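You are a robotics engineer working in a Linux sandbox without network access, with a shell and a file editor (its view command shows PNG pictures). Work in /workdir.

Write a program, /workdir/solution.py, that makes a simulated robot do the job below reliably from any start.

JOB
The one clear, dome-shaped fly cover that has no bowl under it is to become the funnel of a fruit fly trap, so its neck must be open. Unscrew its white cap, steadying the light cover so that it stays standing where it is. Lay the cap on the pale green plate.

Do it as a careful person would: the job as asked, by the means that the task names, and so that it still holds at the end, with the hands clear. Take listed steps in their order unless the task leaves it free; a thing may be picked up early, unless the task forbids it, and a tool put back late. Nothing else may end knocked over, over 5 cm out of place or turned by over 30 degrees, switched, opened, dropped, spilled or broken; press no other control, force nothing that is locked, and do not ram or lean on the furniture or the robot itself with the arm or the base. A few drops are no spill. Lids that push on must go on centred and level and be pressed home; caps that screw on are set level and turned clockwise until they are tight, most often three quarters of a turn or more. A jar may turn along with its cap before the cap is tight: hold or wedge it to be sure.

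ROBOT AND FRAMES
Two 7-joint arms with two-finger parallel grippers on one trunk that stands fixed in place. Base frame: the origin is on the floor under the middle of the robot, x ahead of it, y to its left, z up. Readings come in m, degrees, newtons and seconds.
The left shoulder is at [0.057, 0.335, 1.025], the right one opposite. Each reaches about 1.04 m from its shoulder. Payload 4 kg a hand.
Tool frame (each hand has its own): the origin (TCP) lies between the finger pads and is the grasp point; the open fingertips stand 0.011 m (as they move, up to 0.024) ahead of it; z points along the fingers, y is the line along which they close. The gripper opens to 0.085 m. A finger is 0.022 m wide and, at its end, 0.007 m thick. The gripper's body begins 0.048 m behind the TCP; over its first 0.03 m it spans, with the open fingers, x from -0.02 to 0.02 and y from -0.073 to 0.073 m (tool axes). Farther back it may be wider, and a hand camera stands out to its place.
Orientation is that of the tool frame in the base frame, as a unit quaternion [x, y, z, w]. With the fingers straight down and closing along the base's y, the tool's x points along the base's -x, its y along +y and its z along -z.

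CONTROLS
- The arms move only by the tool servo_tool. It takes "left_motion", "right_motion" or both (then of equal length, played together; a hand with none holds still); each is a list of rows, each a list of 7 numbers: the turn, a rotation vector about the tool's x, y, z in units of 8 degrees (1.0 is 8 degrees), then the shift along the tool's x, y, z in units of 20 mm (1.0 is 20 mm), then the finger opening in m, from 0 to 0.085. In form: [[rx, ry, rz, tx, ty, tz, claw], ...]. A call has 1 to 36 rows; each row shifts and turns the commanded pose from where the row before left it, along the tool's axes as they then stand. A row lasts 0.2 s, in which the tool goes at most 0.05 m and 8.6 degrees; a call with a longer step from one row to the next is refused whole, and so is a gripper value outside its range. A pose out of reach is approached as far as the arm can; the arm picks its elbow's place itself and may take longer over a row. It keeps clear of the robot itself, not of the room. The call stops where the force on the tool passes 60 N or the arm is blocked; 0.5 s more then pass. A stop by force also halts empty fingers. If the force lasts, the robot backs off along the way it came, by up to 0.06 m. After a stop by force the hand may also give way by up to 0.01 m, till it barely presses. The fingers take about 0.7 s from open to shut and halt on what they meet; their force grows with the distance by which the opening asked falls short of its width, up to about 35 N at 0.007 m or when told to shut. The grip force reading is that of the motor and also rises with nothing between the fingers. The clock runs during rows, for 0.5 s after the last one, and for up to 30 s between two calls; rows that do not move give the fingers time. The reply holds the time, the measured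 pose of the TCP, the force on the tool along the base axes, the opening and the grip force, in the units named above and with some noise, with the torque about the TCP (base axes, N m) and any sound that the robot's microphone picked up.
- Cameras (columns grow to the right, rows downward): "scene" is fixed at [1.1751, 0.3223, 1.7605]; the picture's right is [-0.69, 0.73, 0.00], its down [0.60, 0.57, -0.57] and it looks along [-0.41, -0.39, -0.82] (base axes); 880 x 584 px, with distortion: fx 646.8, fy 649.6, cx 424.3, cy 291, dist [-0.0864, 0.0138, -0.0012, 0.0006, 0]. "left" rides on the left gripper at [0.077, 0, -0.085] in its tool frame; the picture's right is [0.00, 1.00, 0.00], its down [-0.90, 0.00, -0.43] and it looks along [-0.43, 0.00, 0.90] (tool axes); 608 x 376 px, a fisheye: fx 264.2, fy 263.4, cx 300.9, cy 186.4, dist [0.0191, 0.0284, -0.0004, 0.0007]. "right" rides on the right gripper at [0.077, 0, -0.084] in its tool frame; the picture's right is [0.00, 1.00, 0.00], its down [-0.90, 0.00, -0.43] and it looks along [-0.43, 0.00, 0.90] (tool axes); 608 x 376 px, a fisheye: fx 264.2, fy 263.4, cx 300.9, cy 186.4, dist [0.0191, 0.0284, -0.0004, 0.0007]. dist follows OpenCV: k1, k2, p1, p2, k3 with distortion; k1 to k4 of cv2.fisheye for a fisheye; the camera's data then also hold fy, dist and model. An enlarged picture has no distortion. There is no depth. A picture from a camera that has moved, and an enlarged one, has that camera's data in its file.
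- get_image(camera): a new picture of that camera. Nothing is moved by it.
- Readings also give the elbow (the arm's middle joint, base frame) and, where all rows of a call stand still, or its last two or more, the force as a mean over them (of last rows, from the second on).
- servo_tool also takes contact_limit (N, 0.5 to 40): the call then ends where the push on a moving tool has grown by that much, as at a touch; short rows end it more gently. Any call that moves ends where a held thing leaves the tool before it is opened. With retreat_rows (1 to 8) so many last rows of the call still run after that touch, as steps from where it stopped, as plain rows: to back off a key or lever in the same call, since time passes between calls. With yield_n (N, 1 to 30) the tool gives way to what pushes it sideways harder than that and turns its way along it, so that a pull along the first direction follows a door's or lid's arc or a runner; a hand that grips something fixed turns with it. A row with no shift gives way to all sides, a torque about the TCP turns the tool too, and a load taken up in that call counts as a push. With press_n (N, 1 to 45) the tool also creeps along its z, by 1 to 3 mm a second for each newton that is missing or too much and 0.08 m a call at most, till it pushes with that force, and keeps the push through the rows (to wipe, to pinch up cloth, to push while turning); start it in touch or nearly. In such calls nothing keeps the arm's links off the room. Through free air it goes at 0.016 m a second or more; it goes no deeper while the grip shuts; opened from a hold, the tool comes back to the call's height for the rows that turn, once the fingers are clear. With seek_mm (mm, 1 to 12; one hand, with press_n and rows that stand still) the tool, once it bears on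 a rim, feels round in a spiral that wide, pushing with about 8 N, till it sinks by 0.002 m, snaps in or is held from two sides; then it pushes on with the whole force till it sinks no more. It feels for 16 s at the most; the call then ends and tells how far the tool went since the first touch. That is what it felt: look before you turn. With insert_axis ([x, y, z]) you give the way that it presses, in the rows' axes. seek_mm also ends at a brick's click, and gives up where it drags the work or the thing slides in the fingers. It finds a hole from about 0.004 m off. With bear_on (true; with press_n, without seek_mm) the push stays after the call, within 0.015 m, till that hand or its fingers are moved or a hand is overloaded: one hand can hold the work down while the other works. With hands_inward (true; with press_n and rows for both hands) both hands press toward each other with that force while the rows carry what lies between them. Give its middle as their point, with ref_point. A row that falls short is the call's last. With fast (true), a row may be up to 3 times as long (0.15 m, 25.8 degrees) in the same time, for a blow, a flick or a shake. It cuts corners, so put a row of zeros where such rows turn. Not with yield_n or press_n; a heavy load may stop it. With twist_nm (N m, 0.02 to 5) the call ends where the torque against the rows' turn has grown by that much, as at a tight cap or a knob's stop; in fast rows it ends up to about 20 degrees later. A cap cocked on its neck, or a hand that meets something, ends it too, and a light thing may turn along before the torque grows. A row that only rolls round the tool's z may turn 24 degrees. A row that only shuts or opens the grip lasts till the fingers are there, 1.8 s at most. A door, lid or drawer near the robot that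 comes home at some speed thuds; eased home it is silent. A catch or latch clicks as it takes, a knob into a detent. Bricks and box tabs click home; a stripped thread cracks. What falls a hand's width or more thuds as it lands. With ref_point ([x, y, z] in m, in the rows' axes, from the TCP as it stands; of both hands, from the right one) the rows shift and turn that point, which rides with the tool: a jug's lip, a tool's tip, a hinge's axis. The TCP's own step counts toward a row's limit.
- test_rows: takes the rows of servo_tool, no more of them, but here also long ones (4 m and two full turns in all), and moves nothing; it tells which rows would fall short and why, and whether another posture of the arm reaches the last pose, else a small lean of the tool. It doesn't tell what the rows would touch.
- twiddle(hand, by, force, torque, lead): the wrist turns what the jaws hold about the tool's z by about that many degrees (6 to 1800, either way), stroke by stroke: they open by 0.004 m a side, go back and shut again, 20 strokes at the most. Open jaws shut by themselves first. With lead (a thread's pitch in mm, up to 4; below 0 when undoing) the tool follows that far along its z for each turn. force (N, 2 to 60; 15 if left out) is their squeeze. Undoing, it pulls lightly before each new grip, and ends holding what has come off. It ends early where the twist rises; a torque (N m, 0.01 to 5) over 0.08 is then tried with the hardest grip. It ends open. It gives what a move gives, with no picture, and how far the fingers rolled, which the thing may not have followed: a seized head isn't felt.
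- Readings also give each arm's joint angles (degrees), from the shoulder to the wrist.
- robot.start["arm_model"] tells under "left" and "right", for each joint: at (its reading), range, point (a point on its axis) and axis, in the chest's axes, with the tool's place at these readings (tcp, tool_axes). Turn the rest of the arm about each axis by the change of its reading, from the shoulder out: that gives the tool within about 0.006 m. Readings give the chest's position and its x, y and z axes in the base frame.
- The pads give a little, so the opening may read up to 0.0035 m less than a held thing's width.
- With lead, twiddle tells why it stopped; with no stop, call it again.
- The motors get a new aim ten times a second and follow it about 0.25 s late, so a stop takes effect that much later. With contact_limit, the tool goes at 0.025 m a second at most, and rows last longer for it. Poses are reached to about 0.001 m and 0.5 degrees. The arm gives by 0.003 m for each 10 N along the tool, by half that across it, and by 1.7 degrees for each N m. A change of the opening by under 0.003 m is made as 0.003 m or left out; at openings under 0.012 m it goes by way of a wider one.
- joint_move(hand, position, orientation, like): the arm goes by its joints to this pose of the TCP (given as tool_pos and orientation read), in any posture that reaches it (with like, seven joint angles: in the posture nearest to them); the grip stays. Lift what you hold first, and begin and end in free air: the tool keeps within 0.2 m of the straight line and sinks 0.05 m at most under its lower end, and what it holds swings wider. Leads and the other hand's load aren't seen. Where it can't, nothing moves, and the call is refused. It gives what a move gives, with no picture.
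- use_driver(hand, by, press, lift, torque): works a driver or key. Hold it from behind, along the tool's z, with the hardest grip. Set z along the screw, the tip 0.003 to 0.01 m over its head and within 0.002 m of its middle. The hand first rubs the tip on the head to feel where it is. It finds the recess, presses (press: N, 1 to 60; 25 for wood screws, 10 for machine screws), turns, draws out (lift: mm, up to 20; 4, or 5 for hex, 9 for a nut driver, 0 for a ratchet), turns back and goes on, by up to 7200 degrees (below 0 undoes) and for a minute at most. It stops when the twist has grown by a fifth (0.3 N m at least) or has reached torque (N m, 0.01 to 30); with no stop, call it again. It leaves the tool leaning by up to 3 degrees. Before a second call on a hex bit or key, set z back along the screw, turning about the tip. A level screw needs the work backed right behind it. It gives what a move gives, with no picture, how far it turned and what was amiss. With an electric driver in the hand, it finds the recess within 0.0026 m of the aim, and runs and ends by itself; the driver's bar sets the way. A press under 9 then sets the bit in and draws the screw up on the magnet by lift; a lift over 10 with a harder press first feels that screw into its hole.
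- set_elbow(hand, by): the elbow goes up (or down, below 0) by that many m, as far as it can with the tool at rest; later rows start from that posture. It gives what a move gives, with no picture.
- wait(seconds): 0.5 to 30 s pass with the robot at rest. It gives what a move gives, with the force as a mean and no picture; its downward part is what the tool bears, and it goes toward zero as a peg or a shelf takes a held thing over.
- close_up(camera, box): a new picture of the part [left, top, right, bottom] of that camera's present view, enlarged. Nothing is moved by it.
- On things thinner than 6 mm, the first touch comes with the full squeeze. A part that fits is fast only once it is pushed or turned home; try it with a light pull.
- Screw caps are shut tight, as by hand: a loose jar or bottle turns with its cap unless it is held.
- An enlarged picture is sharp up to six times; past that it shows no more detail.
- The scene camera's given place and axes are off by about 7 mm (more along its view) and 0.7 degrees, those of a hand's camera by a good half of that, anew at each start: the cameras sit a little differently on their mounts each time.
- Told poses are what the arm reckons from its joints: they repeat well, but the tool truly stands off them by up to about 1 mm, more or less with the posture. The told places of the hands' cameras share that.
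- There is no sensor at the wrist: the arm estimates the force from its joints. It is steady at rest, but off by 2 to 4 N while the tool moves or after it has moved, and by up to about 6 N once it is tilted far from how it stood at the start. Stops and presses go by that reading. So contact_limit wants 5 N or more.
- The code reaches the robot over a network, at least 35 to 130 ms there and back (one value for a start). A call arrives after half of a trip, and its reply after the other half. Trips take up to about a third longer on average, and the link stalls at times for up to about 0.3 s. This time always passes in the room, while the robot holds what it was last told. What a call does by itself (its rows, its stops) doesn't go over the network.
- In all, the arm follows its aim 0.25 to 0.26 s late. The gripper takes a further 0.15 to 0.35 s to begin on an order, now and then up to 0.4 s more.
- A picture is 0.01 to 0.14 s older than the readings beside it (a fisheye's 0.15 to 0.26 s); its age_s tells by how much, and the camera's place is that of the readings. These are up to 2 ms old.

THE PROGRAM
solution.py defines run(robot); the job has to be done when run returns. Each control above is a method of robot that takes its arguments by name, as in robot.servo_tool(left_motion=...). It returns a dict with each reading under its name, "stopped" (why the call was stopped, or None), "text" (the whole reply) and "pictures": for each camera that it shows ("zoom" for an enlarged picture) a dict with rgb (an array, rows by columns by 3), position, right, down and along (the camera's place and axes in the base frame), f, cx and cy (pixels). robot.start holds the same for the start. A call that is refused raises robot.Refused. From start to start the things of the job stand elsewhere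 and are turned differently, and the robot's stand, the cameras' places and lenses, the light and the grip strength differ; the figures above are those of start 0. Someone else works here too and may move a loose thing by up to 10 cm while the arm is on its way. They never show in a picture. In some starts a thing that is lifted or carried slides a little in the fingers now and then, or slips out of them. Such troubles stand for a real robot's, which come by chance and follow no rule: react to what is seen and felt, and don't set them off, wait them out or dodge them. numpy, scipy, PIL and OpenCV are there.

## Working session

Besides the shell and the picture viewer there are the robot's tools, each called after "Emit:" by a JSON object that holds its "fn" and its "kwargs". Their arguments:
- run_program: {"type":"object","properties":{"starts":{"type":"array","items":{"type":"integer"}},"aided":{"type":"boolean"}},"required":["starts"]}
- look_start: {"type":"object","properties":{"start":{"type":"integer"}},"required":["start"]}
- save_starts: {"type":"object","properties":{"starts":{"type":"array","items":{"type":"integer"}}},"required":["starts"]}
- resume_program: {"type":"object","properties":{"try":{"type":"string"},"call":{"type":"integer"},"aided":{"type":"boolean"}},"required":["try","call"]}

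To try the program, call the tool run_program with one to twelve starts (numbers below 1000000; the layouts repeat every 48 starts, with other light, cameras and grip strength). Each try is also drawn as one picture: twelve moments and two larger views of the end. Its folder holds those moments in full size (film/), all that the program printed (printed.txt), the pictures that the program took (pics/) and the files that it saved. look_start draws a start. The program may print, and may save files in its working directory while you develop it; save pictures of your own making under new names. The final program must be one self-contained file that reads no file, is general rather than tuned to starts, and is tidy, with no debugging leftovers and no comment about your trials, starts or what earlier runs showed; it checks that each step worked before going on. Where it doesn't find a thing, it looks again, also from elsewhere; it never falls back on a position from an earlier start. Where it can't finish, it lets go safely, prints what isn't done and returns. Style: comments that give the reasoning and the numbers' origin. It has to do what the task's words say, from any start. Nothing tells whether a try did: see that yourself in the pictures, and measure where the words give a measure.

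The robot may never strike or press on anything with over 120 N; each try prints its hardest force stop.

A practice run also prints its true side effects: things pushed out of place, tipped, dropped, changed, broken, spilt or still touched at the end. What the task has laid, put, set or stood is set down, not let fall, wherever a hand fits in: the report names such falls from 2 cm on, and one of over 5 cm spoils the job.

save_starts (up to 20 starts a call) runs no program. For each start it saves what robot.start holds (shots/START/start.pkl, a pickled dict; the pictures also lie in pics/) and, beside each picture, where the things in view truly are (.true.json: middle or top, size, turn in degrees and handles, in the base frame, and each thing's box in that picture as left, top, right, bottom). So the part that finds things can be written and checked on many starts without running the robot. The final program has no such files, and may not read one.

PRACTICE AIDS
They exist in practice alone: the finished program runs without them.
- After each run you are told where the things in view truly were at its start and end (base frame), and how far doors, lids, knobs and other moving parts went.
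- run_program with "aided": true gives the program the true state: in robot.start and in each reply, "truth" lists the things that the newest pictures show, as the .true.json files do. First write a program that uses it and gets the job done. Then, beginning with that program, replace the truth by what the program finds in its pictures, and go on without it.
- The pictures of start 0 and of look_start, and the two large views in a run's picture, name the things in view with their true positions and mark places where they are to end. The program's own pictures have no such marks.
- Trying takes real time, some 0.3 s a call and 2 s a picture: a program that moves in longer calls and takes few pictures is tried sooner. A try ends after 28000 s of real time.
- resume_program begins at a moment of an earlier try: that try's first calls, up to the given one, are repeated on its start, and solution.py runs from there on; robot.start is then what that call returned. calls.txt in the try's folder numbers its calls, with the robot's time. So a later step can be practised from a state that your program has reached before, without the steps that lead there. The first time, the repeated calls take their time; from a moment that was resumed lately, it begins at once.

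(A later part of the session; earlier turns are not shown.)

```bash
cd /workdir && cat src/e_job.py; cat dev/trace.py; cat dev/mk.sh
```

```text
# ---------------------------------------------------------------- the job

# Where the left hand looks from, as (place, dip); the right one mirrors it. At the first,
# where it also waits, it is ahead of its shoulder and 0.4 m over the table.
LOOKOUTS = (((0.55, 0.33, 1.15), 30), ((0.62, 0.20, 1.22), 45), ((0.66, 0.45, 1.25), 35))
# Near views of the cap as (outward swing, dip, roll): far enough apart to fix it to 1 mm.
NEAR_VIEWS = ((15, 30, 60), (15, 30, -60), (5, 60, 0))
WORKSPACE = np.array([0.7, 0.0]), 0.75      # middle and radius of all that the arms reach
ROUNDS = 12                                 # four do where nothing comes between


class Job:
    def __init__(self, robot):
        self.rig = Rig(robot)
        self.arms, self.eyes = self.rig.arms, Eyes(self.rig)
        self.table, self.measured = USUAL_TABLE, False
        self.top = self.yaw = self.plate = None     # the top of the shut cap, the loop's azimuth
        self.views = []
        self.holder = self.carrier = None           # hands on the loop and on the loose cap
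        self.turned = self.nudges = 0
        self.undone = "the cap is still on the cover"

    def step(self):
        """See how things stand, and do what comes next."""
        self.look_round()
        if self.find_cover().shut:
            self.undone = "the cap is still on the cover"
            self.measure_cover()
            self.look_round()
            self.find_plate()
            self.open_cover()
            return
        self.undone = "the cap is off, but it is not seen on the plate"
        self.find_plate()
        cap = self.cap_on_plate(nearer_hand(self.arms, self.plate))
        if cap is None:
            self.fetch_cap()
            return
        # In the well it lies flat; 7 mm more allow for the picture's error and the well's soft edge.
        limit = PLATE_R - CAP_R if self.nudges else WELL_R - CAP_R + 0.007
        if level_distance(cap, self.plate) < limit:
            self.undone = None
        else:
            self.undone = "the cap is off, but it lies on the plate's rim"
            self.nudge(cap)

    # -- looking

    def look_round(self, lookout=0):
        for hand in HANDS:
            self.stand_by(hand, lookout)
        # Views from other lookouts add up; the scene camera counts once.
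        self.views = [pic for pic in self.views if lookout and pic["camera"] != "scene"]
        self.views += [self.eyes.picture(camera) for camera in CAMERAS]

    def search(self, name, least, *finders):
        """What the pictures agree on with that score, from other lookouts if need be."""
        for lookout in range(len(LOOKOUTS)):
            if lookout:
                self.look_round(lookout)
            best, score = max((agreed([find for pic in self.views for find in finder(pic)]) for finder in finders),
                              key=lambda result: result[1])
            if score >= least:
                return best
        raise Trouble(f"{name} is not in sight")

    def find_cover(self):
        middle, span = WORKSPACE
        if self.turned:     # it is known by now; someone may have moved it by 10 cm
            middle, span = self.top, 0.15
        middle = at_height(middle, self.table + COVER_H)
        finders = [lambda pic: filter(is_empty, covers_in(pic, middle, span, shut=True))]
        if self.turned:
            finders.append(lambda pic: covers_in(pic, middle, span, shut=False))
        cover = self.search("the empty cover", 1.8, *finders)       # one view gives 1.9 at the most
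        self.top = cover.place
        return cover

    def find_plate(self):
        middle, span = WORKSPACE
        self.plate = self.search("the plate", 1.3, lambda pic: plates_in(pic, at_height(middle, self.table), span)).place

    def measure_cover(self):
        """Look at the cap from near with both hands: this gives its place, the loop's and the table's height."""
        rig, sights = self.rig, []
        for hand in HANDS:
            arm, seen = self.arms[hand], []
            for view in (None, *NEAR_VIEWS):
                if view:
                    swing, dip, roll = view
                    axes = facing(arm.bearing(self.top) - swing * SIDE[hand], dip, roll * SIDE[hand])
                    # From 0.19 m the fingers stay over the cap's height, wherever the cover is moved.
                    pose = within_reach(arm, backed((self.top, axes), 0.19))
                    (rig.swing if view is NEAR_VIEWS[0] else rig.move)(hand, pose)
                seen += covers_in(self.eyes.picture(hand, self.top, 0.12), self.top, 0.05, shut=True)[:1]
            self.stand_by(hand)
            if len(seen) < len(NEAR_VIEWS):
                raise Trouble("the cover is not where it was")
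            self.eyes.white[hand] = np.median([sight.white for sight in seen], axis=0)
            sights += seen
        top = self.eyes.calibrate(sights)
        if not self.turned:     # later the cap stands higher
            self.table = top[2] - COVER_H
        self.top = at_height(top, self.table + COVER_H)
        self.yaw = float(np.argmax(ndimage.gaussian_filter1d(sum(sight.loop for sight in sights), 1.5, mode="wrap")))

    def rise(self, more=0.0):
        return THREAD_RISE * min((self.turned + more) / THREAD_TURN, 1) * UP

    def cap_on_cover(self, hand, span):
        """Where a hand's camera has the shut cap's top, if the cap is within the span of its place."""
        top = self.top + self.rise()
        caps = rings(self.eyes.picture(hand, top, 0.06), top, span, CAP_R, 0.5)
        return caps[0].place - self.rise() if caps else None

    def check_cover(self, *hands):
        """The fingers have 6 mm of play, and a light cover gives way unfelt: so look before each approach."""
        for hand in hands:
            top = self.cap_on_cover(hand, 0.015)
            if top is not None and level_distance(top, self.top) < 0.005:
                return
        raise Trouble("the cover is not where it was")

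    def see_plate(self, hand):
        """Find the plate anew from near, in case it has been moved."""
        plates = plates_in(self.eyes.picture(hand, self.plate, 0.22), self.plate, 0.13)
        if not plates:
            raise Trouble("the plate is not where it was")
        self.plate = plates[0].place
        return plates[0]

    def cap_on_plate(self, hand):
        plate = self.see_plate(hand)
        # Glare on the plate has the cap's hue, but is brighter than the cap gets.
        caps = caps_in(plate.pic, self.plate + (WELL_H + CAP_H) * UP, PLATE_R, plate.brightness + 0.15)
        return caps[0].place if caps else None

    def free_spot(self, hand, dip, start, other=None):
        """Pose that leaves the cap on bare table beside the cover, or None."""
        for spot, pose in resting_spots(self.arms, hand, dip, start, self.top, self.plate, other):
            around = circle(spot - CAP_H * UP, np.linspace(0.01, 0.05, 5))
            if any(is_wood(pic, around).mean() > 0.98 for pic in self.views if pic["camera"] in HANDS):
                return pose
        return None

    # -- coming and going

    def stand_by(self, hand, lookout=0):
        place, dip = LOOKOUTS[lookout]
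        pose = np.multiply(place, (1, SIDE[hand], 1)), facing(0.0, dip)
        if np.linalg.norm(self.rig.pose(hand)[0] - pose[0]) > 0.005:
            self.rig.swing(hand, pose)

    def over(self, hand, pose):
        """The pose raised to where a move by the joints, which may sag 5 cm, passes over the cover."""
        p = at_height(pose[0], max(pose[0][2], self.table + COVER_H + 0.13))
        return within_reach(self.arms[hand], (p, pose[1]))

    def come_to(self, hand, pose, opening):
        self.rig.swing(hand, self.over(hand, pose))
        self.rig.opening[hand] = opening
        self.rig.feel(hand, within_reach(self.arms[hand], pose))

    def clear_hands(self):
        """Let go of everything and withdraw; the hand on the loop steadies the cover till last."""
        rig = self.rig
        for hand in sorted(HANDS, key=lambda hand: hand == self.holder):
            if hand == self.carrier and rig.holds(hand, CAP_R):
                p, axes = rig.told[hand]
                self.set_down(hand, (at_height(p, self.table + CAP_H), axes))
            if rig.told[hand][0][2] < self.table + COVER_H + 0.1:
                rig.grip(hand, LOOP_OPEN if hand == self.holder else max(rig.opening[hand], CAP_OPEN))
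                # Fingers leave the loop level, and a cap upward, so as not to scrape the plate.
                up = 0.03 * (hand != self.holder)
                out = within_reach(self.arms[hand], backed(rig.told[hand], 0.05, up))
                rig.move(hand, backed(rig.told[hand], up=up), out, self.over(hand, out), step=0.025)
            self.stand_by(hand)
        self.holder = self.carrier = None

    # -- taking the cap off

    def take_cap(self, hand):
        self.rig.grip(hand, CAP_SHUT)
        if not self.rig.holds(hand, CAP_R):
            raise Trouble("the cap is not between the fingers")

    def open_cover(self):
        plan = plan_hands(self.arms, self.top, self.yaw, self.plate)
        if plan is None:
            self.turn_cover()
            return
        hand, dip = plan.turner, plan.dip
        hold = loop_grip(self.top, self.yaw, plan.holder, plan.spot, plan.azimuth)
        neck = cap_grip(self.top + 0.03 * UP, (plan.first + plan.last) / 2, dip)
        spare = self.free_spot(hand, dip, neck, placed(hand_shape(2 * LOOP_R), hold))
        direct = can_lay(self.arms, hand, dip, self.plate)
        if not (direct or spare):
            raise Trouble("there is no free place for the cap")
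        jut = jut_for(self.arms[hand], dip, self.plate) if direct else 0.0
        self.hold_loop(plan, hold)
        self.unscrew(plan, jut)
        self.undone = "the cap is off, but it is not on the plate"
        self.put_away(hand, dip, jut, spare)

    def turn_cover(self):
        """Where the loop points to no place that a hand reaches, turn the cover on its spot, by its cap."""
        rig, hand = self.rig, nearer_hand(self.arms, self.top)
        for angle in (12, -12, 18, -18, 24, -24, 45, -45, 70, -70):
            if plan_hands(self.arms, self.top, self.yaw + angle, self.plate):
                break
        else:
            raise Trouble("the cover stands where the two hands don't get at it")
        angle = np.sign(angle) * min(abs(angle) + 3, 27)        # 3 degrees go into the give of arm and pads
        middle = self.arms[hand].bearing(self.top)
        self.reach_round_cap(hand, middle - angle / 2, FLAT_DIP)
        self.take_cap(hand)
        rig.go(hand, *[cap_grip(self.top + self.rise(), middle + share * angle, FLAT_DIP)
                       for share in (-0.25, 0, 0.25, 0.5)])

    def hold_loop(self, plan, hold):
        rig, hand, way = self.rig, plan.holder, loop_way(hold)
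        self.holder = hand
        for other in HANDS:
            self.stand_by(other)
        self.come_to(hand, way[0], LOOP_OPEN)
        for poses in (way[1:2], way[2:]):
            self.check_cover(plan.turner, hand)
            rig.feel(hand, *poses)
        rig.grip(hand, 0)
        self.check_hold()

    def check_hold(self):
        if not self.rig.holds(self.holder, LOOP_R):
            raise Trouble("the loop is not between the fingers")

    def reach_round_cap(self, hand, azimuth, dip):
        self.come_to(hand, cap_way(cap_grip(self.top, azimuth, dip))[0], CAP_OPEN)
        top = self.cap_on_cover(hand, 0.012)
        if top is None:
            raise Trouble("the cover is not where it was")
        self.top = top
        self.rig.feel(hand, *cap_way(cap_grip(top + self.rise(), azimuth, dip))[1:])

    def unscrew(self, plan, jut):
        """Turn the cap counter-clockwise in strokes, round its own axis, till it comes off."""
        rig, hand = self.rig, plan.turner
        azimuth = middle = (plan.first + plan.last) / 2

        def arc(start, end, gripping, out):
            return [cap_grip(self.top + self.rise(gripping * (a - start)), a, plan.dip, out)
                    for a in np.linspace(start, end, int(abs(end - start) / 7) + 2)[1:]]

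        self.reach_round_cap(hand, middle, plan.dip)
        goal = max(THREAD_TURN + 40, self.turned)       # 40 degrees for what the pads slip
        limit = goal + 360
        while self.turned < limit:
            last = self.turned + middle - plan.first >= goal
            rig.go(hand, *arc(azimuth, plan.first, False, jut * last))
            self.take_cap(hand)
            azimuth = middle if last else plan.last
            stroke = arc(plan.first, azimuth, True, jut * last)
            self.turned += azimuth - plan.first
            rig.go(hand, *stroke)
            self.check_hold()
            if last:
                if self.lift_off(hand):
                    return
                goal = self.turned + 90
            rig.grip(hand, CAP_OPEN)
            # The twist that frees a tight cap may shift the cover by some mm.
            top = self.cap_on_cover(hand, 0.008)
            if top is not None:
                self.top = top
        raise Trouble("the cap doesn't come off")

    def lift_off(self, hand):
        """Lift the cap if it is free. One that still threads pulls on the held loop: put that back."""
        rig, seat = self.rig, self.rig.told[hand]

        def pull():
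            return (rig.force(self.holder)[2] - rig.force(hand)[2]) / 2

        before = pull()
        for height in (0.007, 0.012, 0.03):
            rig.go(hand, backed(seat, up=height), step=0.003)
            if not rig.holds(hand, CAP_R):
                raise Trouble("the cap has slipped out of the fingers")
            # A loose cap drags on the neck with up to 4 N.
            if pull() - before > 5.5 or not rig.holds(self.holder, LOOP_R):
                rig.go(hand, seat, step=0.003)
                return False
        self.carrier = hand
        return True

    # -- putting the cap down

    def carry(self, hand, goal):
        arrived = self.rig.move(hand, *carrying_way(self.arms[hand], self.rig.told[hand], goal, self.top))
        if not self.rig.holds(hand, CAP_R):
            raise Trouble("the cap has slipped out of the fingers")
        if not arrived:
            raise Trouble(f"the {hand} hand fell short or was stopped")

    def set_down(self, hand, pose):
        """Lower to a touch, or to 2 mm over the pose: a push on the plate's rim would tip it."""
        self.rig.move(hand, backed(pose, up=0.014), step=0.015, contact_limit=10)
        self.rig.move(hand, backed(pose, up=0.002), step=0.003, contact_limit=6)
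        self.rig.grip(hand, CAP_OPEN)
        self.carrier = None

    def bring_over_plate(self, hand, dip, jut):
        """Carry the cap to the plate till a look from there finds the plate under it; returns the pose to lay it."""
        for _ in range(3):
            expected = self.plate
            self.carry(hand, laying_place(self.arms[hand], dip, jut, expected, self.top))
            self.see_plate(hand)
            if level_distance(self.plate, expected) < 0.015:
                return laying_place(self.arms[hand], dip, jut, self.plate, self.top)
        raise Trouble("the plate doesn't stay in its place")

    def put_away(self, hand, dip, jut, spare):
        """Lay the cap on the plate, or on the table for another grip and another look."""
        if can_lay(self.arms, hand, dip, self.plate):
            try:
                self.set_down(hand, self.bring_over_plate(hand, dip, jut))
                return
            except Trouble as trouble:
                if not (spare and self.rig.holds(hand, CAP_R)):
                    raise
                print(f"The cap goes on the table first: {trouble}.")
        self.carry(hand, spare)
        self.set_down(hand, spare)

    def fetch_cap(self):
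        """Take the cap off the table, where it was left or has fallen."""
        rig, middle = self.rig, at_height((self.top + self.plate) / 2, self.table + CAP_H)
        # Two views must agree, for in one the neck or another cover's cap may pass for it.
        cap = self.search("the cap", 2.1, lambda pic: caps_in(pic, middle, 0.55)).place
        hand, dip = plan_pick(self.arms, cap, self.top, self.plate)
        arm = self.arms[hand]
        grip = table_grip(arm, cap, dip, self.top, self.plate)
        direct = can_lay(self.arms, hand, dip, self.plate)
        spare = grip if direct else self.free_spot(hand, dip, grip)
        if spare is None:
            raise Trouble("there is no free place for the cap")
        jut = jut_for(arm, dip, self.plate) if direct else 0.0
        for other in HANDS:     # the idle hand makes room where the cap lies on its side
            self.stand_by(other, 2 if other != hand and cap[1] * SIDE[other] > 0.15 else 0)
        self.come_to(hand, cap_way(grip)[0], PICK_OPEN)
        caps = caps_in(self.eyes.picture(hand, cap, 0.09), cap, 0.03)
        grip = caps and table_grip(arm, caps[0].place, dip, self.top, self.plate, jut)
        if not grip:
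            raise Trouble("the cap is not where it was")
        rig.feel(hand, *cap_way(grip)[1:])
        self.take_cap(hand)
        self.carrier = hand
        self.put_away(hand, dip, jut, spare)

    def nudge(self, cap):
        """The arm doesn't reach into a far plate's well, so the fingertips push the cap down its slope."""
        rig, hand = self.rig, nearer_hand(self.arms, self.plate)
        self.nudges += 1
        self.come_to(hand, backed(nudging_way(self.arms[hand], self.plate, cap, self.top)[0], 0.04, 0.05), PICK_OPEN)
        cap = self.cap_on_plate(hand)
        if cap is None:
            raise Trouble("the cap is not where it was")
        way = nudging_way(self.arms[hand], self.plate, cap, self.top)
        rig.grip(hand, 0)
        rig.feel(hand, way[0])
        rig.move(hand, *way[1:], step=0.005)
        rig.move(hand, backed(way[0], 0.02, 0.01), step=0.02)


def run(robot):
    job = Job(robot)
    for _ in range(ROUNDS):
        for action in (job.step, job.clear_hands):
            try:
                action()
            except (Trouble, robot.Refused) as trouble:
                print(f"Trouble: {trouble}.")
        if job.undone is None:
            print("Done: the cover stands with its neck open, and its cap lies on the plate.")
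            return
    print(f"Not done: {job.undone}.")


import builtins, traceback, pickle
np.set_printoptions(precision=4, suppress=True, linewidth=200)
_out = None
def _log(*a):
    global _out
    _out = _out or open('trace.txt', 'w')
    builtins.print(*a, file=_out, flush=True)
def print(*a):
    builtins.print(*a); _log('!!', *a)
_servo, _swing = Rig.servo, Rig.swing
def _brief(s, h):
    p, R = s.pose(h); tp, tR = s.told[h]
    g = gap(*[placed(hand_shape(min(.085, max(0, s.width(k)))), s.pose(k)) for k in HANDS])
    return 't%.0f %s p%s e%s %.1f F%s w%.4f q%s gap%.0f' % (s.now['time_s'], h[0], np.round(p, 3), np.round((p - tp) * 1e3, 1), np.degrees(Rotation.from_matrix(R @ tR.T).magnitude()), np.round(s.force(h), 1), s.width(h), np.round(s.now[h + '_joint angles']).astype(int), g * 1e3)
def _servo2(s, h, rows, **kw):
    ok = _servo(s, h, rows, **kw)
    o = HANDS[h == 'left']
    x = [l for l in s.now['text'].split('\n') if not l.startswith(('left_', 'right_', 'chest', 'time_s', 'left joints', 'right joints', 'stopped'))]
    _log('mv' if len(rows) > 1 else 'gr', _brief(s, h), 'oF', np.round(s.force(o), 1), 'oz %.4f' % s.pose(o)[0][2], s.now['stopped'] or '', x if any(x) else '', '' if ok else 'SHORT')
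    return ok
def _swing2(s, h, pose, *a):
    _swing(s, h, pose, *a); _log('jm', _brief(s, h), 'half' if a else '')
Rig.servo, Rig.swing = _servo2, _swing2
TRUE = {}
class _Robot:
    def __init__(s, r): s.r = r
    def __getattr__(s, k):
        f = getattr(s.r, k)
        if k not in ('get_image', 'close_up'): return f
        def g(**kw):
            rep = f(**kw); t = rep.get('truth')
            if t:
                if isinstance(t, dict): t = t.get('things', sum([v if isinstance(v, list) else v.get('things', []) for v in t.values() if not isinstance(v, float)], []))
                TRUE.update({x['name'][-5:].strip(): x for x in t})
            return rep
        return g
def _wrap(cls, name):
    f = getattr(cls, name)
    def g(s, *a, **k):
        try:
            r = f(s, *a, **k)
        finally:
            x = ''
            if TRUE: x = ' TRUE ' + ' '.join('%s%s y%s t%s' % (n, t['centre'], t.get('yaw'), t.get('tilt')) for n, t in TRUE.items())
        _log('##', name, np.round(r, 4) if isinstance(r, np.ndarray) else 'sc %.2f' % r.score if hasattr(r, 'score') else '' if r is None else r, 'top', s.top, 'yaw', s.yaw, 'plate', s.plate, 'turned %.0f' % s.turned, x)
        return r
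    setattr(cls, name, g)
for _n in ('find_cover', 'find_plate', 'measure_cover', 'cap_on_cover', 'see_plate', 'cap_on_plate', 'lift_off'):
    _wrap(Job, _n)
_agreed, _plan, _lsq = agreed, plan_hands, least_squares
def agreed(finds):
    r = _agreed(finds); _log('   agreed %.2f' % r[1], *['%s %.2f %s' % (f.pic['camera'][0], f.score, f.place.round(3)) for f in finds]); return r
def plan_hands(*a):
    r = _plan(*a); _log('   plan', r and {k: (round(float(v)) if isinstance(v, float) else v) for k, v in vars(r).items()}); return r
def least_squares(f, x0, **k):
    r = _lsq(f, x0, **k)
    if len(x0) == 16: _log('   calib', r.x, np.linalg.norm(r.fun[:-13].reshape(-1, 4)[:, :3], axis=1).round(1), r.fun[:-13].reshape(-1, 4)[:, 3].round(1))
    return r
_run = run
def run(robot):
    try:
        _run(_Robot(robot))
    except Exception:
        print(traceback.format_exc()[-600:])
cat src/a_head.py src/b_vision.py src/c_plan.py src/d_motion.py src/e_job.py "$@" > solution.py
```

```bash
cd /workdir && sed -i 's/self.table, self.measured = USUAL_TABLE, False/self.table = USUAL_TABLE/' src/e_job.py && sh dev/mk.sh dev/trace.py && ls runs | tail -3 && cut -c1-200 runs/017_start30/trace.txt | grep -v '^mv\|^gr' | head -60
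```

```text
016_start99
017_start0
017_start30
jm t8 l p[0.55 0.33 1.15] e[0. 0. 0.] 0.0 F[-1.4 -0.8 -0.3] w0.0852 q[ -3  -8  -2 124 -10   4  10] gap351 
jm t16 r p[ 0.55 -0.33  1.15] e[0. 0. 0.] 0.0 F[-0.3  1.7  0.6] w0.0852 q[  1  -8   1 124  -4   4   4] gap513 
   agreed 4.66 s 1.66 [0.996 0.111 0.9  ] l 1.44 [0.981 0.107 0.9  ] r 1.56 [0.975 0.119 0.9  ]
## find_cover sc 1.44 top [0.9813 0.1068 0.9   ] yaw None plate None turned 0  TRUE cover[0.976, 0.113, 0.823] y-61.0 t0 plate[1.028, -0.157, 0.761] y39.0 t0
jm t29 l p[0.837 0.186 0.994] e[0. 0. 0.] 0.0 F[-1.3 -0.4  1.7] w0.0852 q[  3  43   2  83  84 -24 -10] gap455 
jm t49 l p[0.55 0.33 1.15] e[0. 0. 0.] 0.0 F[-0.1  0.  -0.1] w0.0852 q[ -1  -8  -1 124   0   4   0] gap513 
jm t56 r p[0.856 0.    0.995] e[0. 0. 0.] 0.0 F[0.2 0.5 1. ] w0.0852 q[ 20  52  10  65  97 -28 -31] gap320 
jm t76 r p[ 0.549 -0.33   1.15 ] e[0. 0. 0.] 0.0 F[ 0.9  1.  -0.2] w0.0852 q[  0  -8   0 124   4   4  -4] gap512 
   calib [ 0.9763  0.1119  0.9015  0.0034  0.0002  0.0012  0.0054  0.2199 -0.0931  0.1404 -0.0045 -0.0011  0.0015 -0.4303  0.1221  0.547 ] [0.8 1.  0.7 0.7 1.2 1.  1.4 1.2] [ 0.  -0.6 -1.2  0.2 -0.1  
## measure_cover  top [0.9763 0.1119 0.9015] yaw 299.0 plate None turned 0  TRUE cover[0.976, 0.113, 0.823] y-61.0 t0 plate[1.028, -0.157, 0.761] y39.0 t0 r cap[0.976, 0.113, 0.892] y-61.0 t0 h rag[0.
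   agreed 5.32 s 1.93 [ 1.043 -0.159  0.751] l 1.98 [ 1.029 -0.157  0.751] r 1.41 [ 1.026 -0.156  0.751]
## find_plate  top [0.9763 0.1119 0.9015] yaw 299.0 plate [ 1.026  -0.1564  0.7515] turned 0  TRUE cover[0.976, 0.113, 0.823] y-61.0 t0 plate[1.028, -0.157, 0.761] y39.0 t0 r cap[0.976, 0.113, 0.892] 
   plan {'merit': 145, 'holder': 'right', 'turner': 'left', 'spot': (0.068, -0.008), 'azimuth': 36, 'dip': 24, 'first': -49, 'last': 3}
jm t84 r p[0.949 0.011 1.031] e[0. 0. 0.] 0.0 F[1.3 1.3 1.7] w0.0852 q[ 16  66   6  54  37 -38  61] gap369 
## cap_on_cover [0.9766 0.1114 0.9015] top [0.9763 0.1119 0.9015] yaw 299.0 plate [ 1.026  -0.1564  0.7515] turned 0  TRUE cover[0.976, 0.113, 0.823] y-61.0 t0 plate[1.028, -0.157, 0.761] y39.0 t0 r c
## cap_on_cover [0.9766 0.1111 0.9015] top [0.9763 0.1119 0.9015] yaw 299.0 plate [ 1.026  -0.1564  0.7515] turned 0  TRUE cover[0.976, 0.113, 0.823] y-61.0 t0 plate[1.345, 0.013, 0.761] y-45.0 t0 r c
jm t102 l p[0.927 0.133 1.031] e[0. 0. 0.] 0.0 F[ 0.5 -1.9  0.6] w0.0852 q[ -5  54 -28  63   6   2  19] gap104 
## cap_on_cover [0.9758 0.1129 0.9015] top [0.9763 0.1119 0.9015] yaw 299.0 plate [ 1.026  -0.1564  0.7515] turned 0  TRUE cover[0.976, 0.113, 0.824] y-61.0 t0 plate[1.345, 0.013, 0.761] y-45.0 t0 r c
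## cap_on_cover [0.9748 0.1131 0.9015] top [0.9758 0.1129 0.9015] yaw 299.0 plate [ 1.026  -0.1564  0.7515] turned 52  TRUE cover[0.975, 0.113, 0.824] y-60.0 t0 plate[1.028, -0.157, 0.761] y39.0 t0 r 
## cap_on_cover [0.9748 0.1131 0.9015] top [0.9748 0.1131 0.9015] yaw 299.0 plate [ 1.026  -0.1564  0.7515] turned 104  TRUE cover[0.975, 0.113, 0.824] y-60.0 t0 plate[1.028, -0.157, 0.761] y39.0 t0 r
## cap_on_cover [0.9746 0.113  0.9015] top [0.9748 0.1131 0.9015] yaw 299.0 plate [ 1.026  -0.1564  0.7515] turned 156  TRUE cover[0.975, 0.113, 0.824] y-60.0 t0 plate[1.028, -0.157, 0.761] y39.0 t0 r
## cap_on_cover [0.9748 0.1134 0.9015] top [0.9746 0.113  0.9015] yaw 299.0 plate [ 1.026  -0.1564  0.7515] turned 208  TRUE cover[0.975, 0.113, 0.824] y-60.0 t0 plate[1.028, -0.157, 0.761] y39.0 t0 r
## cap_on_cover [0.9748 0.1134 0.9015] top [0.9748 0.1134 0.9015] yaw 299.0 plate [ 1.026  -0.1564  0.7515] turned 260  TRUE cover[0.975, 0.113, 0.824] y-60.0 t0 plate[1.028, -0.157, 0.761] y39.0 t0 r
## cap_on_cover [0.9748 0.1136 0.9015] top [0.9748 0.1134 0.9015] yaw 299.0 plate [ 1.026  -0.1564  0.7515] turned 312  TRUE cover[0.975, 0.113, 0.824] y-60.0 t0 plate[1.028, -0.157, 0.761] y39.0 t0 r
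## lift_off True top [0.9748 0.1136 0.9015] yaw 299.0 plate [ 1.026  -0.1564  0.7515] turned 338  TRUE cover[0.975, 0.113, 0.824] y-60.0 t0 plate[1.028, -0.157, 0.761] y39.0 t0 r cap[0.975, 0.113, 0.8
jm t192 l p[0.55 0.33 1.15] e[0. 0. 0.] 0.0 F[ 0.2 -0.8  0.9] w0.0628 q[  1  -8   1 124  -7   4   7] gap434 
jm t200 r p[ 0.549 -0.33   1.15 ] e[0. 0. 0.] 0.0 F[ 1.2  0.5 -0.8] w0.0188 q[ -3  -8  -2 124  -6   4   6] gap522 
   agreed 0.00
   agreed 4.54 s 1.67 [0.995 0.111 0.901] l 1.40 [0.978 0.112 0.901] l 1.00 [0.998 0.07  0.901] r 1.46 [0.98  0.118 0.901]
## find_cover sc 1.40 top [0.978  0.1121 0.9015] yaw 299.0 plate [ 1.026  -0.1564  0.7515] turned 338  TRUE cover[0.974, 0.112, 0.823] y-59.0 t0 plate[1.028, -0.157, 0.761] y39.0 t0 r cap[0.975, 0.113
   agreed 5.53 s 1.92 [ 1.043 -0.159  0.751] l 1.98 [ 1.029 -0.157  0.751] r 1.62 [ 1.026 -0.156  0.751]
## find_plate  top [0.978  0.1121 0.9015] yaw 299.0 plate [ 1.0259 -0.1562  0.7515] turned 338  TRUE cover[0.974, 0.112, 0.823] y-59.0 t0 plate[1.028, -0.157, 0.761] y39.0 t0 r cap[0.975, 0.113, 0.895
## see_plate sc 1.95 top [0.978  0.1121 0.9015] yaw 299.0 plate [ 1.0239 -0.1584  0.7515] turned 338  TRUE cover[0.974, 0.112, 0.823] y-59.0 t0 plate[1.028, -0.157, 0.761] y39.0 t0 r cap[0.975, 0.113,
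## cap_on_plate  top [0.978  0.1121 0.9015] yaw 299.0 plate [ 1.0239 -0.1584  0.7515] turned 338  TRUE cover[0.974, 0.112, 0.823] y-59.0 t0 plate[1.028, -0.157, 0.761] y39.0 t0 r cap[0.975, 0.113, 0.8
   agreed 5.36 s 1.63 [0.903 0.219 0.768] l 1.82 [0.88  0.224 0.768] r 1.91 [0.881 0.227 0.768]
jm t211 l p[0.66 0.45 1.25] e[0. 0. 0.] 0.0 F[-0.3 -1.6  0. ] w0.0628 q[-20   7  -1  85 -26  37  32] gap656 
jm t215 r p[0.835 0.195 1.031] e[0. 0. 0.] 0.0 F[ 0.9 -0.2  0.3] w0.0188 q[34 57  1 50  1  6 -1] gap248 
## see_plate sc 1.14 top [0.978  0.1121 0.9015] yaw 299.0 plate [ 1.026  -0.1571  0.7515] turned 338  TRUE cover[0.974, 0.112, 0.823] y-59.0 t0 plate[1.345, 0.013, 0.761] y-45.0 t0 r cap[1.007, -0.161
jm t243 l p[0.55  0.331 1.15 ] e[0. 0. 0.] 0.0 F[-0.8 -0.3  0.3] w0.0628 q[ -2  -8  -2 124  -3   4   3] gap511 
jm t251 r p[ 0.549 -0.33   1.15 ] e[0. 0. 0.] 0.0 F[ 0.7  1.8 -0.1] w0.0624 q[  2  -8   2 124  -1   4   2] gap517 
   agreed 0.00
   agreed 4.55 s 1.68 [0.995 0.111 0.901] s 0.99 [1.02  0.063 0.901] l 1.41 [0.978 0.112 0.901] l 1.04 [0.998 0.07  0.901] r 1.46 [0.98  0.117 0.901]
## find_cover sc 1.41 top [0.9785 0.112  0.9015] yaw 299.0 plate [ 1.026  -0.1571  0.7515] turned 338  TRUE cover[0.974, 0.112, 0.823] y-59.0 t0 plate[1.028, -0.157, 0.761] y40.0 t0 r cap[1.007, -0.16
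   agreed 5.66 s 1.93 [ 1.043 -0.159  0.751] l 1.98 [ 1.029 -0.157  0.751] r 1.75 [ 1.026 -0.157  0.751]
## find_plate  top [0.9785 0.112  0.9015] yaw 299.0 plate [ 1.0256 -0.1568  0.7515] turned 338  TRUE cover[0.974, 0.112, 0.823] y-59.0 t0 plate[1.028, -0.157, 0.761] y40.0 t0 r cap[1.007, -0.161, 0.80
## see_plate sc 1.95 top [0.9785 0.112  0.9015] yaw 299.0 plate [ 1.0239 -0.1585  0.7515] turned 338  TRUE cover[0.974, 0.112, 0.823] y-59.0 t0 plate[1.028, -0.157, 0.761] y40.0 t0 r cap[1.007, -0.161
## cap_on_plate [ 1.0051 -0.1614  0.7725] top [0.9785 0.112  0.9015] yaw 299.0 plate [ 1.0239 -0.1585  0.7515] turned 338  TRUE cover[0.974, 0.112, 0.823] y-59.0 t0 plate[1.028, -0.157, 0.761] y40.0 t
!! Done: the cover stands with its neck open, and its cap lies on the plate.
```

Emit:
{"fn": "run_program", "kwargs": {"starts": [1009,1054,1045,1051,1022,1050]}}

```text
start 1009: the program ran to its end; ended at 248 s after 129 calls; force stops 0; side effects: none; picture: runs/018_start1009/film.png
truly, at the start (base frame, m): dip bowl cover middle [0.96, -0.116, 0.823], turned 37.0 degrees; green side plate middle [1.179, -0.306, 0.761], turned -141.0 degrees
truly, at the end (base frame, m): dip bowl cover middle [0.962, -0.117, 0.823], turned 38.0 degrees; green side plate middle [1.179, -0.306, 0.761], turned -141.0 degrees
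Done: the cover stands with its neck open, and its cap lies on the plate.

start 1054: the program ran to its end; ended at 265 s after 151 calls; force stops 0; side effects: none; picture: runs/018_start1054/film.png
truly, at the start (base frame, m): dip bowl cover middle [0.767, 0.121, 0.823], turned -40.0 degrees; green side plate middle [1.178, -0.263, 0.761], turned 56.0 degrees; dip bowl cover cap middle [0.767, 0.121, 0.892], turned -40.0 degrees
truly, at the end (base frame, m): dip bowl cover middle [0.767, 0.121, 0.823], turned -40.0 degrees; green side plate middle [1.179, -0.262, 0.761], turned 55.0 degrees
Done: the cover stands with its neck open, and its cap lies on the plate.

start 1045: the program ran to its end; ended at 315 s after 173 calls; force stops 0; side effects: none; picture: runs/018_start1045/film.png
truly, at the start (base frame, m): dip bowl cover middle [0.875, 0.092, 0.823], turned 4.0 degrees; green side plate middle [1.168, -0.216, 0.761], turned -124.0 degrees
truly, at the end (base frame, m): dip bowl cover middle [0.876, 0.094, 0.823], turned 18.0 degrees; green side plate middle [1.168, -0.216, 0.761], turned -124.0 degrees
Done: the cover stands with its neck open, and its cap lies on the plate.

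start 1051: the program ran to its end; ended at 359 s after 187 calls; force stops 0; side effects: none; picture: runs/018_start1051/film.png
truly, at the start (base frame, m): dip bowl cover middle [0.784, 0.11, 0.823], turned -128.0 degrees; green side plate middle [1.163, -0.275, 0.761], turned -140.0 degrees
truly, at the end (base frame, m): dip bowl cover middle [0.784, 0.11, 0.823], turned -128.0 degrees; green side plate middle [1.163, -0.275, 0.761], turned -140.0 degrees
Trouble: the cap has slipped out of the fingers.
Trouble: the cap has slipped out of the fingers.
Done: the cover stands with its neck open, and its cap lies on the plate.

start 1022: the program ran to its end; ended at 326 s after 173 calls; force stops 0; side effects: none; picture: runs/018_start1022/film.png
truly, at the start (base frame, m): dip bowl cover middle [0.96, -0.116, 0.823], turned 16.0 degrees; green side plate middle [1.158, -0.336, 0.761], turned -143.0 degrees
truly, at the end (base frame, m): dip bowl cover middle [0.963, -0.12, 0.823], turned 40.0 degrees; green side plate middle [1.158, -0.336, 0.761], turned -143.0 degrees
Done: the cover stands with its neck open, and its cap lies on the plate.

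start 1050: the program ran to its end; ended at 276 s after 150 calls; force stops 0; side effects: none; picture: runs/018_start1050/film.png
truly, at the start (base frame, m): dip bowl cover middle [0.733, 0.098, 0.823], turned -129.0 degrees; green side plate middle [1.144, -0.352, 0.761], turned 130.0 degrees; dip bowl cover cap middle [0.733, 0.098, 0.892], turned -129.0 degrees
truly, at the end (base frame, m): dip bowl cover middle [0.733, 0.099, 0.823], turned -129.0 degrees; green side plate middle [1.144, -0.352, 0.761], turned 130.0 degrees
Trouble: the cap has slipped out of the fingers.
Done: the cover stands with its neck open, and its cap lies on the plate.
```

```bash
cd /workdir; ls runs/018_start1051 runs/018_start1051/film; cut -c1-220 runs/018_start1051/trace.txt | awk '/lift_off/{f=1} f' | head -90
```

```text
runs/018_start1051:
calls.txt
film
film.png
pics
printed.txt
solution.py
trace.txt

runs/018_start1051/film:
00_0s.png
01_24s.png
02_49s.png
03_64s.png
04_93s.png
05_120s.png
06_150s.png
07_185s.png
08_225s.png
09_269s.png
10_315s.png
11_359s.png
## lift_off True top [0.7851 0.1107 0.8999] yaw 234.0 plate [ 1.1667 -0.2711  0.7499] turned 338 
mv t165 l p[0.674 0.218 0.815] e[ 0.4  0.1 -0.4] 0.2 F[-0.6 -2.   0.7] w0.0493 q[  9  42  -2 101   9   7  -9] gap68 oF [-1.8 -6.5 -2. ] oz 0.8784   
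mv t166 l p[0.673 0.217 0.789] e[-0.2 -0.3 -0.3] 0.3 F[-0.1 -0.7 -0.1] w0.0493 q[ 10  45  -1 102   9   3  -9] gap72 oF [-1.8 -6.4 -1.9] oz 0.8784   
mv t168 l p[0.673 0.217 0.777] e[ 0.1 -0.4 -0.4] 0.3 F[ 0.1 -0.8 -0.3] w0.0493 q[ 10  47  -1 102   9   2  -9] gap76 oF [-1.8 -6.4 -1.8] oz 0.8784   
gr t170 l p[0.673 0.217 0.777] e[ 0.  -0.4 -0.5] 0.3 F[ 0.1 -0.6 -0.3] w0.0623 q[ 10  47  -1 102   9   2  -9] gap73 oF [-1.8 -6.4 -1.9] oz 0.8784   
gr t170 l p[0.673 0.217 0.777] e[ 0.  -0.4 -0.4] 0.3 F[ 0.1 -0.7 -0.2] w0.0623 q[ 10  47  -1 102   9   2  -9] gap73 oF [-2.  -6.3 -1.8] oz 0.8784   
mv t174 l p[0.648 0.222 1.03 ] e[-0.7 -0.   0. ] 0.1 F[ 0.1 -1.1 -2.6] w0.0623 q[ 4 22 -8 91  6 38 -4] gap154 oF [-1.6 -6.7 -2.1] oz 0.8783   
jm t176 l p[0.549 0.33  1.15 ] e[0. 0. 0.] 0.0 F[ 1.2 -0.8  0.3] w0.0623 q[  0  -8   0 124  -7   5   7] gap313 
gr t177 r p[0.725 0.052 0.878] e[-0.6 -0.1  0.7] 0.2 F[-2.  -6.7 -2.4] w0.0188 q[ 34  63   8 102   2 -67  85] gap313 oF [ 1.1 -1.2  0.2] oz 1.1502   
mv t180 r p[0.683 0.028 1.031] e[-0.5  0.9  0.9] 0.2 F[-3.1 -5.8 -0.9] w0.0188 q[ 34  40   8 114   5 -56  86] gap233 oF [ 1.  -1.   0.4] oz 1.1501   
jm t185 r p[ 0.55 -0.33  1.15] e[0. 0. 0.] 0.0 F[-2.4 -5.9 -0.8] w0.0188 q[ -4  -8  -4 124  -9   4   9] gap522 
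   agreed 0.00
   agreed 4.82 s 1.53 [0.787 0.104 0.9  ] l 1.67 [0.788 0.111 0.9  ] l 1.18 [0.755 0.074 0.9  ] r 1.61 [0.787 0.113 0.9  ]
## find_cover sc 1.67 top [0.7878 0.1105 0.8999] yaw 234.0 plate [ 1.1667 -0.2711  0.7499] turned 338 
   agreed 5.80 s 1.94 [ 1.167 -0.278  0.75 ] l 1.96 [ 1.167 -0.273  0.75 ] r 1.90 [ 1.167 -0.271  0.75 ] r 1.23 [ 1.125 -0.276  0.75 ]
## find_plate  top [0.7878 0.1105 0.8999] yaw 234.0 plate [ 1.1668 -0.2706  0.7499] turned 338 
## see_plate sc 1.86 top [0.7878 0.1105 0.8999] yaw 234.0 plate [ 1.1646 -0.2721  0.7499] turned 338 
## cap_on_plate  top [0.7878 0.1105 0.8999] yaw 234.0 plate [ 1.1646 -0.2721  0.7499] turned 338 
   agreed 4.71 s 1.77 [0.681 0.208 0.767] s 0.98 [0.73  0.061 0.767] l 1.18 [0.679 0.217 0.767] r 1.77 [0.678 0.217 0.767]
jm t196 l p[0.66 0.45 1.25] e[0. 0. 0.] 0.0 F[ 0.4 -0.1 -1.6] w0.0623 q[-20   7  -1  85 -27  37  33] gap657 
jm t199 r p[0.639 0.182 1.03 ] e[0. 0. 0.] 0.0 F[-1.5 -5.9 -0.8] w0.0188 q[ 40  37  -2  94  -2 -17   3] gap252 
mv t207 r p[0.638 0.181 0.852] e[-0.5 -0.4  1. ] 0.4 F[-2.3 -5.1 -0.4] w0.0748 q[ 41  56  -1  98   1 -40   0] gap363 oF [-0.7  0.  -1.3] oz 1.2501   
mv t213 r p[0.669 0.21  0.771] e[0.8 0.1 0.4] 0.5 F[-2.7 -5.5 -0.4] w0.0748 q[ 42  69   0  85  -1 -40   1] gap403 oF [-0.8  0.  -1.3] oz 1.2501   
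gr t214 r p[0.669 0.21  0.771] e[ 0.6 -0.   0.5] 0.5 F[-2.5 -5.9  0. ] w0.0496 q[ 42  69   0  85  -1 -40   0] gap403 oF [-0.8 -0.1 -1.3] oz 1.2500   
mv t216 r p[0.701 0.171 0.94 ] e[0. 0. 0.] 0.0 F[-1.8 -6.1 -0.5] w0.0348 q[ 37  50  -1  89   0 -25   1] gap306 oF [-0.5 -0.2 -1.1] oz 1.2501 stopped in row 7 (right hand): the held thing left the tool; the commanded pose
!! Trouble: the cap has slipped out of the fingers.
jm t219 l p[0.55  0.329 1.15 ] e[0. 0. 0.] 0.0 F[ 0.4 -0.6 -0.3] w0.0623 q[ -5  -8  -4 124  -6   4   6] gap164 
gr t220 r p[0.701 0.17  0.941] e[-0.1 -0.1  0.3] 0.0 F[-1.1 -5.1 -0.7] w0.0629 q[ 37  50  -1  89   0 -25   1] gap164 oF [ 0.4 -0.5 -0.3] oz 1.1498   
mv t222 r p[0.665 0.142 1.03 ] e[-0.2 -0.4 -0.2] 0.2 F[-2.1 -5.  -1.9] w0.0629 q[ 37  36  -1  96   0 -19   1] gap149 oF [ 0.5 -0.4 -0.4] oz 1.1499   
jm t225 r p[ 0.55 -0.33  1.15] e[0. 0. 0.] 0.0 F[-2.7 -4.8 -1.9] w0.0629 q[  1  -8   1 124   4   4  -4] gap516 
   agreed 0.00
   agreed 4.79 s 1.55 [0.788 0.104 0.9  ] l 1.63 [0.788 0.111 0.9  ] l 1.16 [0.776 0.119 0.9  ] l 1.09 [0.755 0.074 0.9  ] r 1.62 [0.787 0.113 0.9  ]
## find_cover sc 1.63 top [0.7882 0.1105 0.8999] yaw 234.0 plate [ 1.1646 -0.2721  0.7499] turned 338 
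   agreed 5.56 s 1.94 [ 1.167 -0.278  0.75 ] l 1.83 [ 1.167 -0.273  0.75 ] r 1.78 [ 1.167 -0.27   0.75 ]
## find_plate  top [0.7882 0.1105 0.8999] yaw 234.0 plate [ 1.1672 -0.2702  0.7499] turned 338 
## see_plate sc 1.86 top [0.7882 0.1105 0.8999] yaw 234.0 plate [ 1.1649 -0.2724  0.7499] turned 338 
## cap_on_plate  top [0.7882 0.1105 0.8999] yaw 234.0 plate [ 1.1649 -0.2724  0.7499] turned 338 
   agreed 5.11 s 1.75 [0.733 0.263 0.767] s 0.97 [0.73  0.061 0.767] l 1.77 [0.732 0.271 0.767] r 1.59 [0.73  0.271 0.767]
jm t236 l p[0.66 0.45 1.25] e[0. 0. 0.] 0.0 F[ 1.4 -2.9 -1.2] w0.0623 q[-20   7  -1  85 -26  37  32] gap652 
jm t240 r p[0.687 0.243 1.029] e[0. 0. 0.] 0.0 F[-1.4 -6.4 -1.3] w0.0629 q[ 61  48  26  75 -30  -4   8] gap189 
mv t248 r p[0.686 0.242 0.851] e[-0.2 -0.3  0.6] 0.5 F[-2.6 -5.3 -0.5] w0.0757 q[ 54  63  13  79 -23 -26   3] gap314 oF [ 1.8 -1.9 -0.6] oz 1.2500   
mv t254 r p[0.717 0.264 0.77 ] e[ 0.2 -0.5 -0.1] 0.3 F[-2.7 -5.9 -0.4] w0.0757 q[ 53  75  14  66 -24 -24   3] gap369 oF [ 1.7 -1.9 -0.6] oz 1.2500   
gr t255 r p[0.717 0.263 0.77 ] e[-0.  -0.6 -0.3] 0.4 F[-2.7 -5.1 -0.5] w0.0496 q[ 53  75  14  66 -25 -24   4] gap369 oF [ 1.7 -1.9 -0.6] oz 1.2500   
mv t260 r p[ 0.919 -0.041  0.901] e[0. 0. 0.] 0.0 F[-2.5 -5.4 -0.5] w0.0357 q[ 22  64   4  67 -10 -21   4] gap497 oF [ 1.7 -1.5 -0.7] oz 1.2500 stopped in row 19 (right hand): the held thing left the tool; the commanded 
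!! Trouble: the cap has slipped out of the fingers.
jm t262 l p[0.551 0.33  1.15 ] e[0. 0. 0.] 0.0 F[ 0.   0.6 -0.6] w0.0623 q[ -1  -8   0 124  -3   4   3] gap367 
gr t264 r p[ 0.919 -0.041  0.901] e[0.  0.1 0.1] 0.1 F[-2.8 -5.2 -1.2] w0.0629 q[ 22  64   4  67  -9 -21   4] gap367 oF [ 0.3  0.6 -0.5] oz 1.1497   
mv t266 r p[ 0.873 -0.052  1.03 ] e[-0.3  0.6  0.3] 0.1 F[-2.7 -6.3 -0.8] w0.0623 q[ 24  47   6  77 -11 -14   6] gap341 oF [ 0.1  0.5 -0.2] oz 1.1497   
jm t269 r p[ 0.549 -0.33   1.15 ] e[0. 0. 0.] 0.0 F[-1.4 -5.6 -0.5] w0.0629 q[  0  -8   1 124  -4   4   4] gap517 
   agreed 1.17 l 1.17 [0.823 0.077 0.9  ]
   agreed 4.81 s 1.52 [0.788 0.104 0.9  ] l 1.64 [0.788 0.11  0.9  ] l 1.15 [0.755 0.074 0.9  ] l 1.11 [0.777 0.12  0.9  ] r 1.65 [0.787 0.113 0.9  ]
## find_cover sc 1.64 top [0.7882 0.1104 0.8999] yaw 234.0 plate [ 1.1649 -0.2724  0.7499] turned 338 
   agreed 5.77 s 1.94 [ 1.167 -0.278  0.75 ] l 1.93 [ 1.167 -0.273  0.75 ] r 1.90 [ 1.167 -0.271  0.75 ] r 1.22 [ 1.125 -0.274  0.75 ]
## find_plate  top [0.7882 0.1104 0.8999] yaw 234.0 plate [ 1.1666 -0.2706  0.7499] turned 338 
## see_plate sc 1.86 top [0.7882 0.1104 0.8999] yaw 234.0 plate [ 1.164  -0.2726  0.7499] turned 338 
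## cap_on_plate  top [0.7882 0.1104 0.8999] yaw 234.0 plate [ 1.164  -0.2726  0.7499] turned 338 
   agreed 5.70 s 1.85 [ 0.941 -0.028  0.767] s 0.96 [0.73  0.061 0.767] l 1.92 [ 0.942 -0.022  0.767] r 1.93 [ 0.941 -0.02   0.767]
jm t281 r p[ 0.89  -0.038  1.03 ] e[0. 0. 0.] 0.0 F[-2.  -6.5 -0.5] w0.0629 q[20 49  0 68  0 -3  0] gap348 
mv t289 r p[ 0.89  -0.038  0.851] e[ 0.6 -0.1  0.1] 0.3 F[-1.5 -5.2 -1.8] w0.0757 q[ 19  65  -1  72   1 -22   0] gap389 oF [ 0.1  0.3 -0.4] oz 1.1497   
mv t295 r p[ 0.929 -0.026  0.771] e[0.4 0.1 0.3] 0.3 F[-2.6 -5.3 -0.4] w0.0757 q[ 19  78   0  56   0 -20   0] gap420 oF [ 0.   0.3 -0.5] oz 1.1497   
gr t296 r p[ 0.929 -0.026  0.77 ] e[ 0.2 -0.   0.1] 0.3 F[-2.6 -5.4 -0.3] w0.0499 q[ 19  78   0  56   0 -20   0] gap421 oF [-0.1  0.2 -0.4] oz 1.1497   
mv t300 r p[ 1.074 -0.277  0.835] e[-1.3  0.   0.5] 0.3 F[-3.2 -5.5 -1. ] w0.0499 q[ 3 90  2 19  1 -4 -3] gap590 oF [-0.1  0.3 -0.3] oz 1.1497   
## see_plate sc 1.49 top [0.7882 0.1104 0.8999] yaw 234.0 plate [ 1.1636 -0.2737  0.7499] turned 338 
mv t303 r p[ 1.075 -0.279  0.808] e[ 0.5 -0.7 -0.6] 0.2 F[-2.6 -6.5 -1.3] w0.0499 q[ 3 95  1 12  1 -2 -3] gap602 oF [-0.1  0.3 -0.4] oz 1.1496   
mv t305 r p[ 1.076 -0.279  0.796] e[ 0.9 -0.8 -0.3] 0.2 F[-1.7 -5.9 -1.4] w0.0499 q[ 3 98  1  8  1  0 -3] gap606 oF [-0.1  0.3 -0.4] oz 1.1496   
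gr t306 r p[ 1.076 -0.279  0.796] e[ 0.9 -0.9 -0.2] 0.2 F[-3.5 -6.7 -0.6] w0.0629 q[ 2 98 -5  8  5  0  1] gap608 oF [-0.2  0.3 -0.3] oz 1.1497   
gr t307 r p[ 1.076 -0.279  0.796] e[ 0.9 -0.9 -0.1] 0.2 F[-3.6 -6.7 -0.6] w0.0629 q[ 2 98 -5  8  5  0  1] gap608 oF [-0.1  0.3 -0.4] oz 1.1496   
mv t310 r p[ 1.027 -0.282  1.028] e[ 0.3 -1.5 -1.6] 0.3 F[-2.3 -5.7 -2.3] w0.0629 q[  3  63   0  46  12  -3 -11] gap539 oF [-0.2  0.1 -0.2] oz 1.1496   
jm t314 r p[ 0.55 -0.33  1.15] e[0. 0. 0.] 0.0 F[-1.7 -5.2 -1.5] w0.0629 q[  1  -8   1 124  -2   4   2] gap516 
   agreed 0.00
   agreed 4.83 s 1.54 [0.788 0.104 0.9  ] l 1.67 [0.788 0.11  0.9  ] l 1.18 [0.755 0.073 0.9  ] l 1.16 [0.775 0.116 0.9  ] r 1.62 [0.787 0.113 0.9  ]
## find_cover sc 1.67 top [0.7882 0.1104 0.8999] yaw 234.0 plate [ 1.1636 -0.2737  0.7499] turned 338 
   agreed 5.43 s 1.83 [ 1.167 -0.278  0.75 ] l 1.81 [ 1.167 -0.273  0.75 ] r 1.79 [ 1.166 -0.271  0.75 ] r 1.23 [ 1.124 -0.277  0.75 ]
## find_plate  top [0.7882 0.1104 0.8999] yaw 234.0 plate [ 1.1661 -0.2706  0.7499] turned 338 
## see_plate sc 1.75 top [0.7882 0.1104 0.8999] yaw 234.0 plate [ 1.1639 -0.2722  0.7499] turned 338 
## cap_on_plate [ 1.092  -0.2769  0.7709] top [0.7882 0.1104 0.8999] yaw 234.0 plate [ 1.1639 -0.2722  0.7499] turned 338 
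jm t324 r p[ 0.99  -0.282  1.03 ] e[0. 0. 0.] 0.0 F[-2.4 -5.8 -1.2] w0.0629 q[ 3 56  0 58 -1 -7  0] gap527 
mv t332 r p[ 0.99  -0.283  0.856] e[ 0.4 -0.  -0.6] 0.1 F[-2.5 -5.7 -0.9] w0.0757 q[  3  72   0  59   0 -23   0] gap562 oF [ 0.4 -0.2  0. ] oz 1.1497   
## see_plate sc 1.76 top [0.7882 0.1104 0.8999] yaw 234.0 plate [ 1.1626 -0.2737  0.7499] turned 338 
## cap_on_plate [ 1.0891 -0.2784  0.7709] top [0.7882 0.1104 0.8999] yaw 234.0 plate [ 1.1626 -0.2737  0.7499] turned 338 
gr t335 r p[ 0.99  -0.283  0.856] e[ 0.  -0.1 -0.2] 0.0 F[-2.5 -5.8 -0.9] w0.0000 q[  3  72   0  59   0 -23   0] gap562 oF [ 0.4 -0.1  0. ] oz 1.1497   
mv t339 r p[ 1.025 -0.282  0.794] e[-0.1 -0.1  0.1] 0.2 F[-2.6 -6.4 -2. ] w0.0000 q[  3  83   0  43   0 -18   0] gap593 oF [ 0.4 -0.1 -0.2] oz 1.1497   
mv t343 r p[ 1.073 -0.28   0.794] e[ 0.3 -0.8 -0. ] 0.2 F[-2.8 -5.9 -1.9] w0.0000 q[ 3 97  0  9  0  2  0] gap604 oF [ 0.5 -0.1 -0.2] oz 1.1497   
mv t344 r p[ 1.006 -0.284  0.81 ] e[ 0.1 -0.7 -0.3] 0.2 F[-2.7 -7.  -1. ] w0.0000 q[  4  79   2  52   1 -22  -3] gap583 oF [ 0.4 -0.1 -0.2] oz 1.1496   
gr t346 r p[ 1.006 -0.284  0.81 ] e[ 0.2 -0.9 -0.1] 0.3 F[-2.7 -5.5 -0.4] w0.0621 q[  3  79   2  52   2 -22  -3] gap585 oF [ 0.4 -0.1 -0.3] oz 1.1496   
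mv t349 r p[ 0.958 -0.286  1.029] e[-0.4 -0.  -1.3] 0.2 F[-3.9 -7.  -1.8] w0.0621 q[  3  52   0  68   3 -12  -2] gap523 oF [ 0.3 -0.2 -0.3] oz 1.1496   
jm t353 r p[ 0.55 -0.33  1.15] e[0. 0. 0.] 0.0 F[-2.7 -5.5 -0.9] w0.0621 q[  2  -8   2 124  -2   4   2] gap518 
   agreed 0.00
   agreed 4.79 s 1.56 [0.788 0.104 0.9  ] l 1.67 [0.788 0.11  0.9  ] l 1.16 [0.755 0.073 0.9  ] l 1.15 [0.774 0.116 0.9  ] r 1.56 [0.787 0.113 0.9  ]
## find_cover sc 1.67 top [0.7881 0.1103 0.8999] yaw 234.0 plate [ 1.1626 -0.2737  0.7499] turned 338 
```

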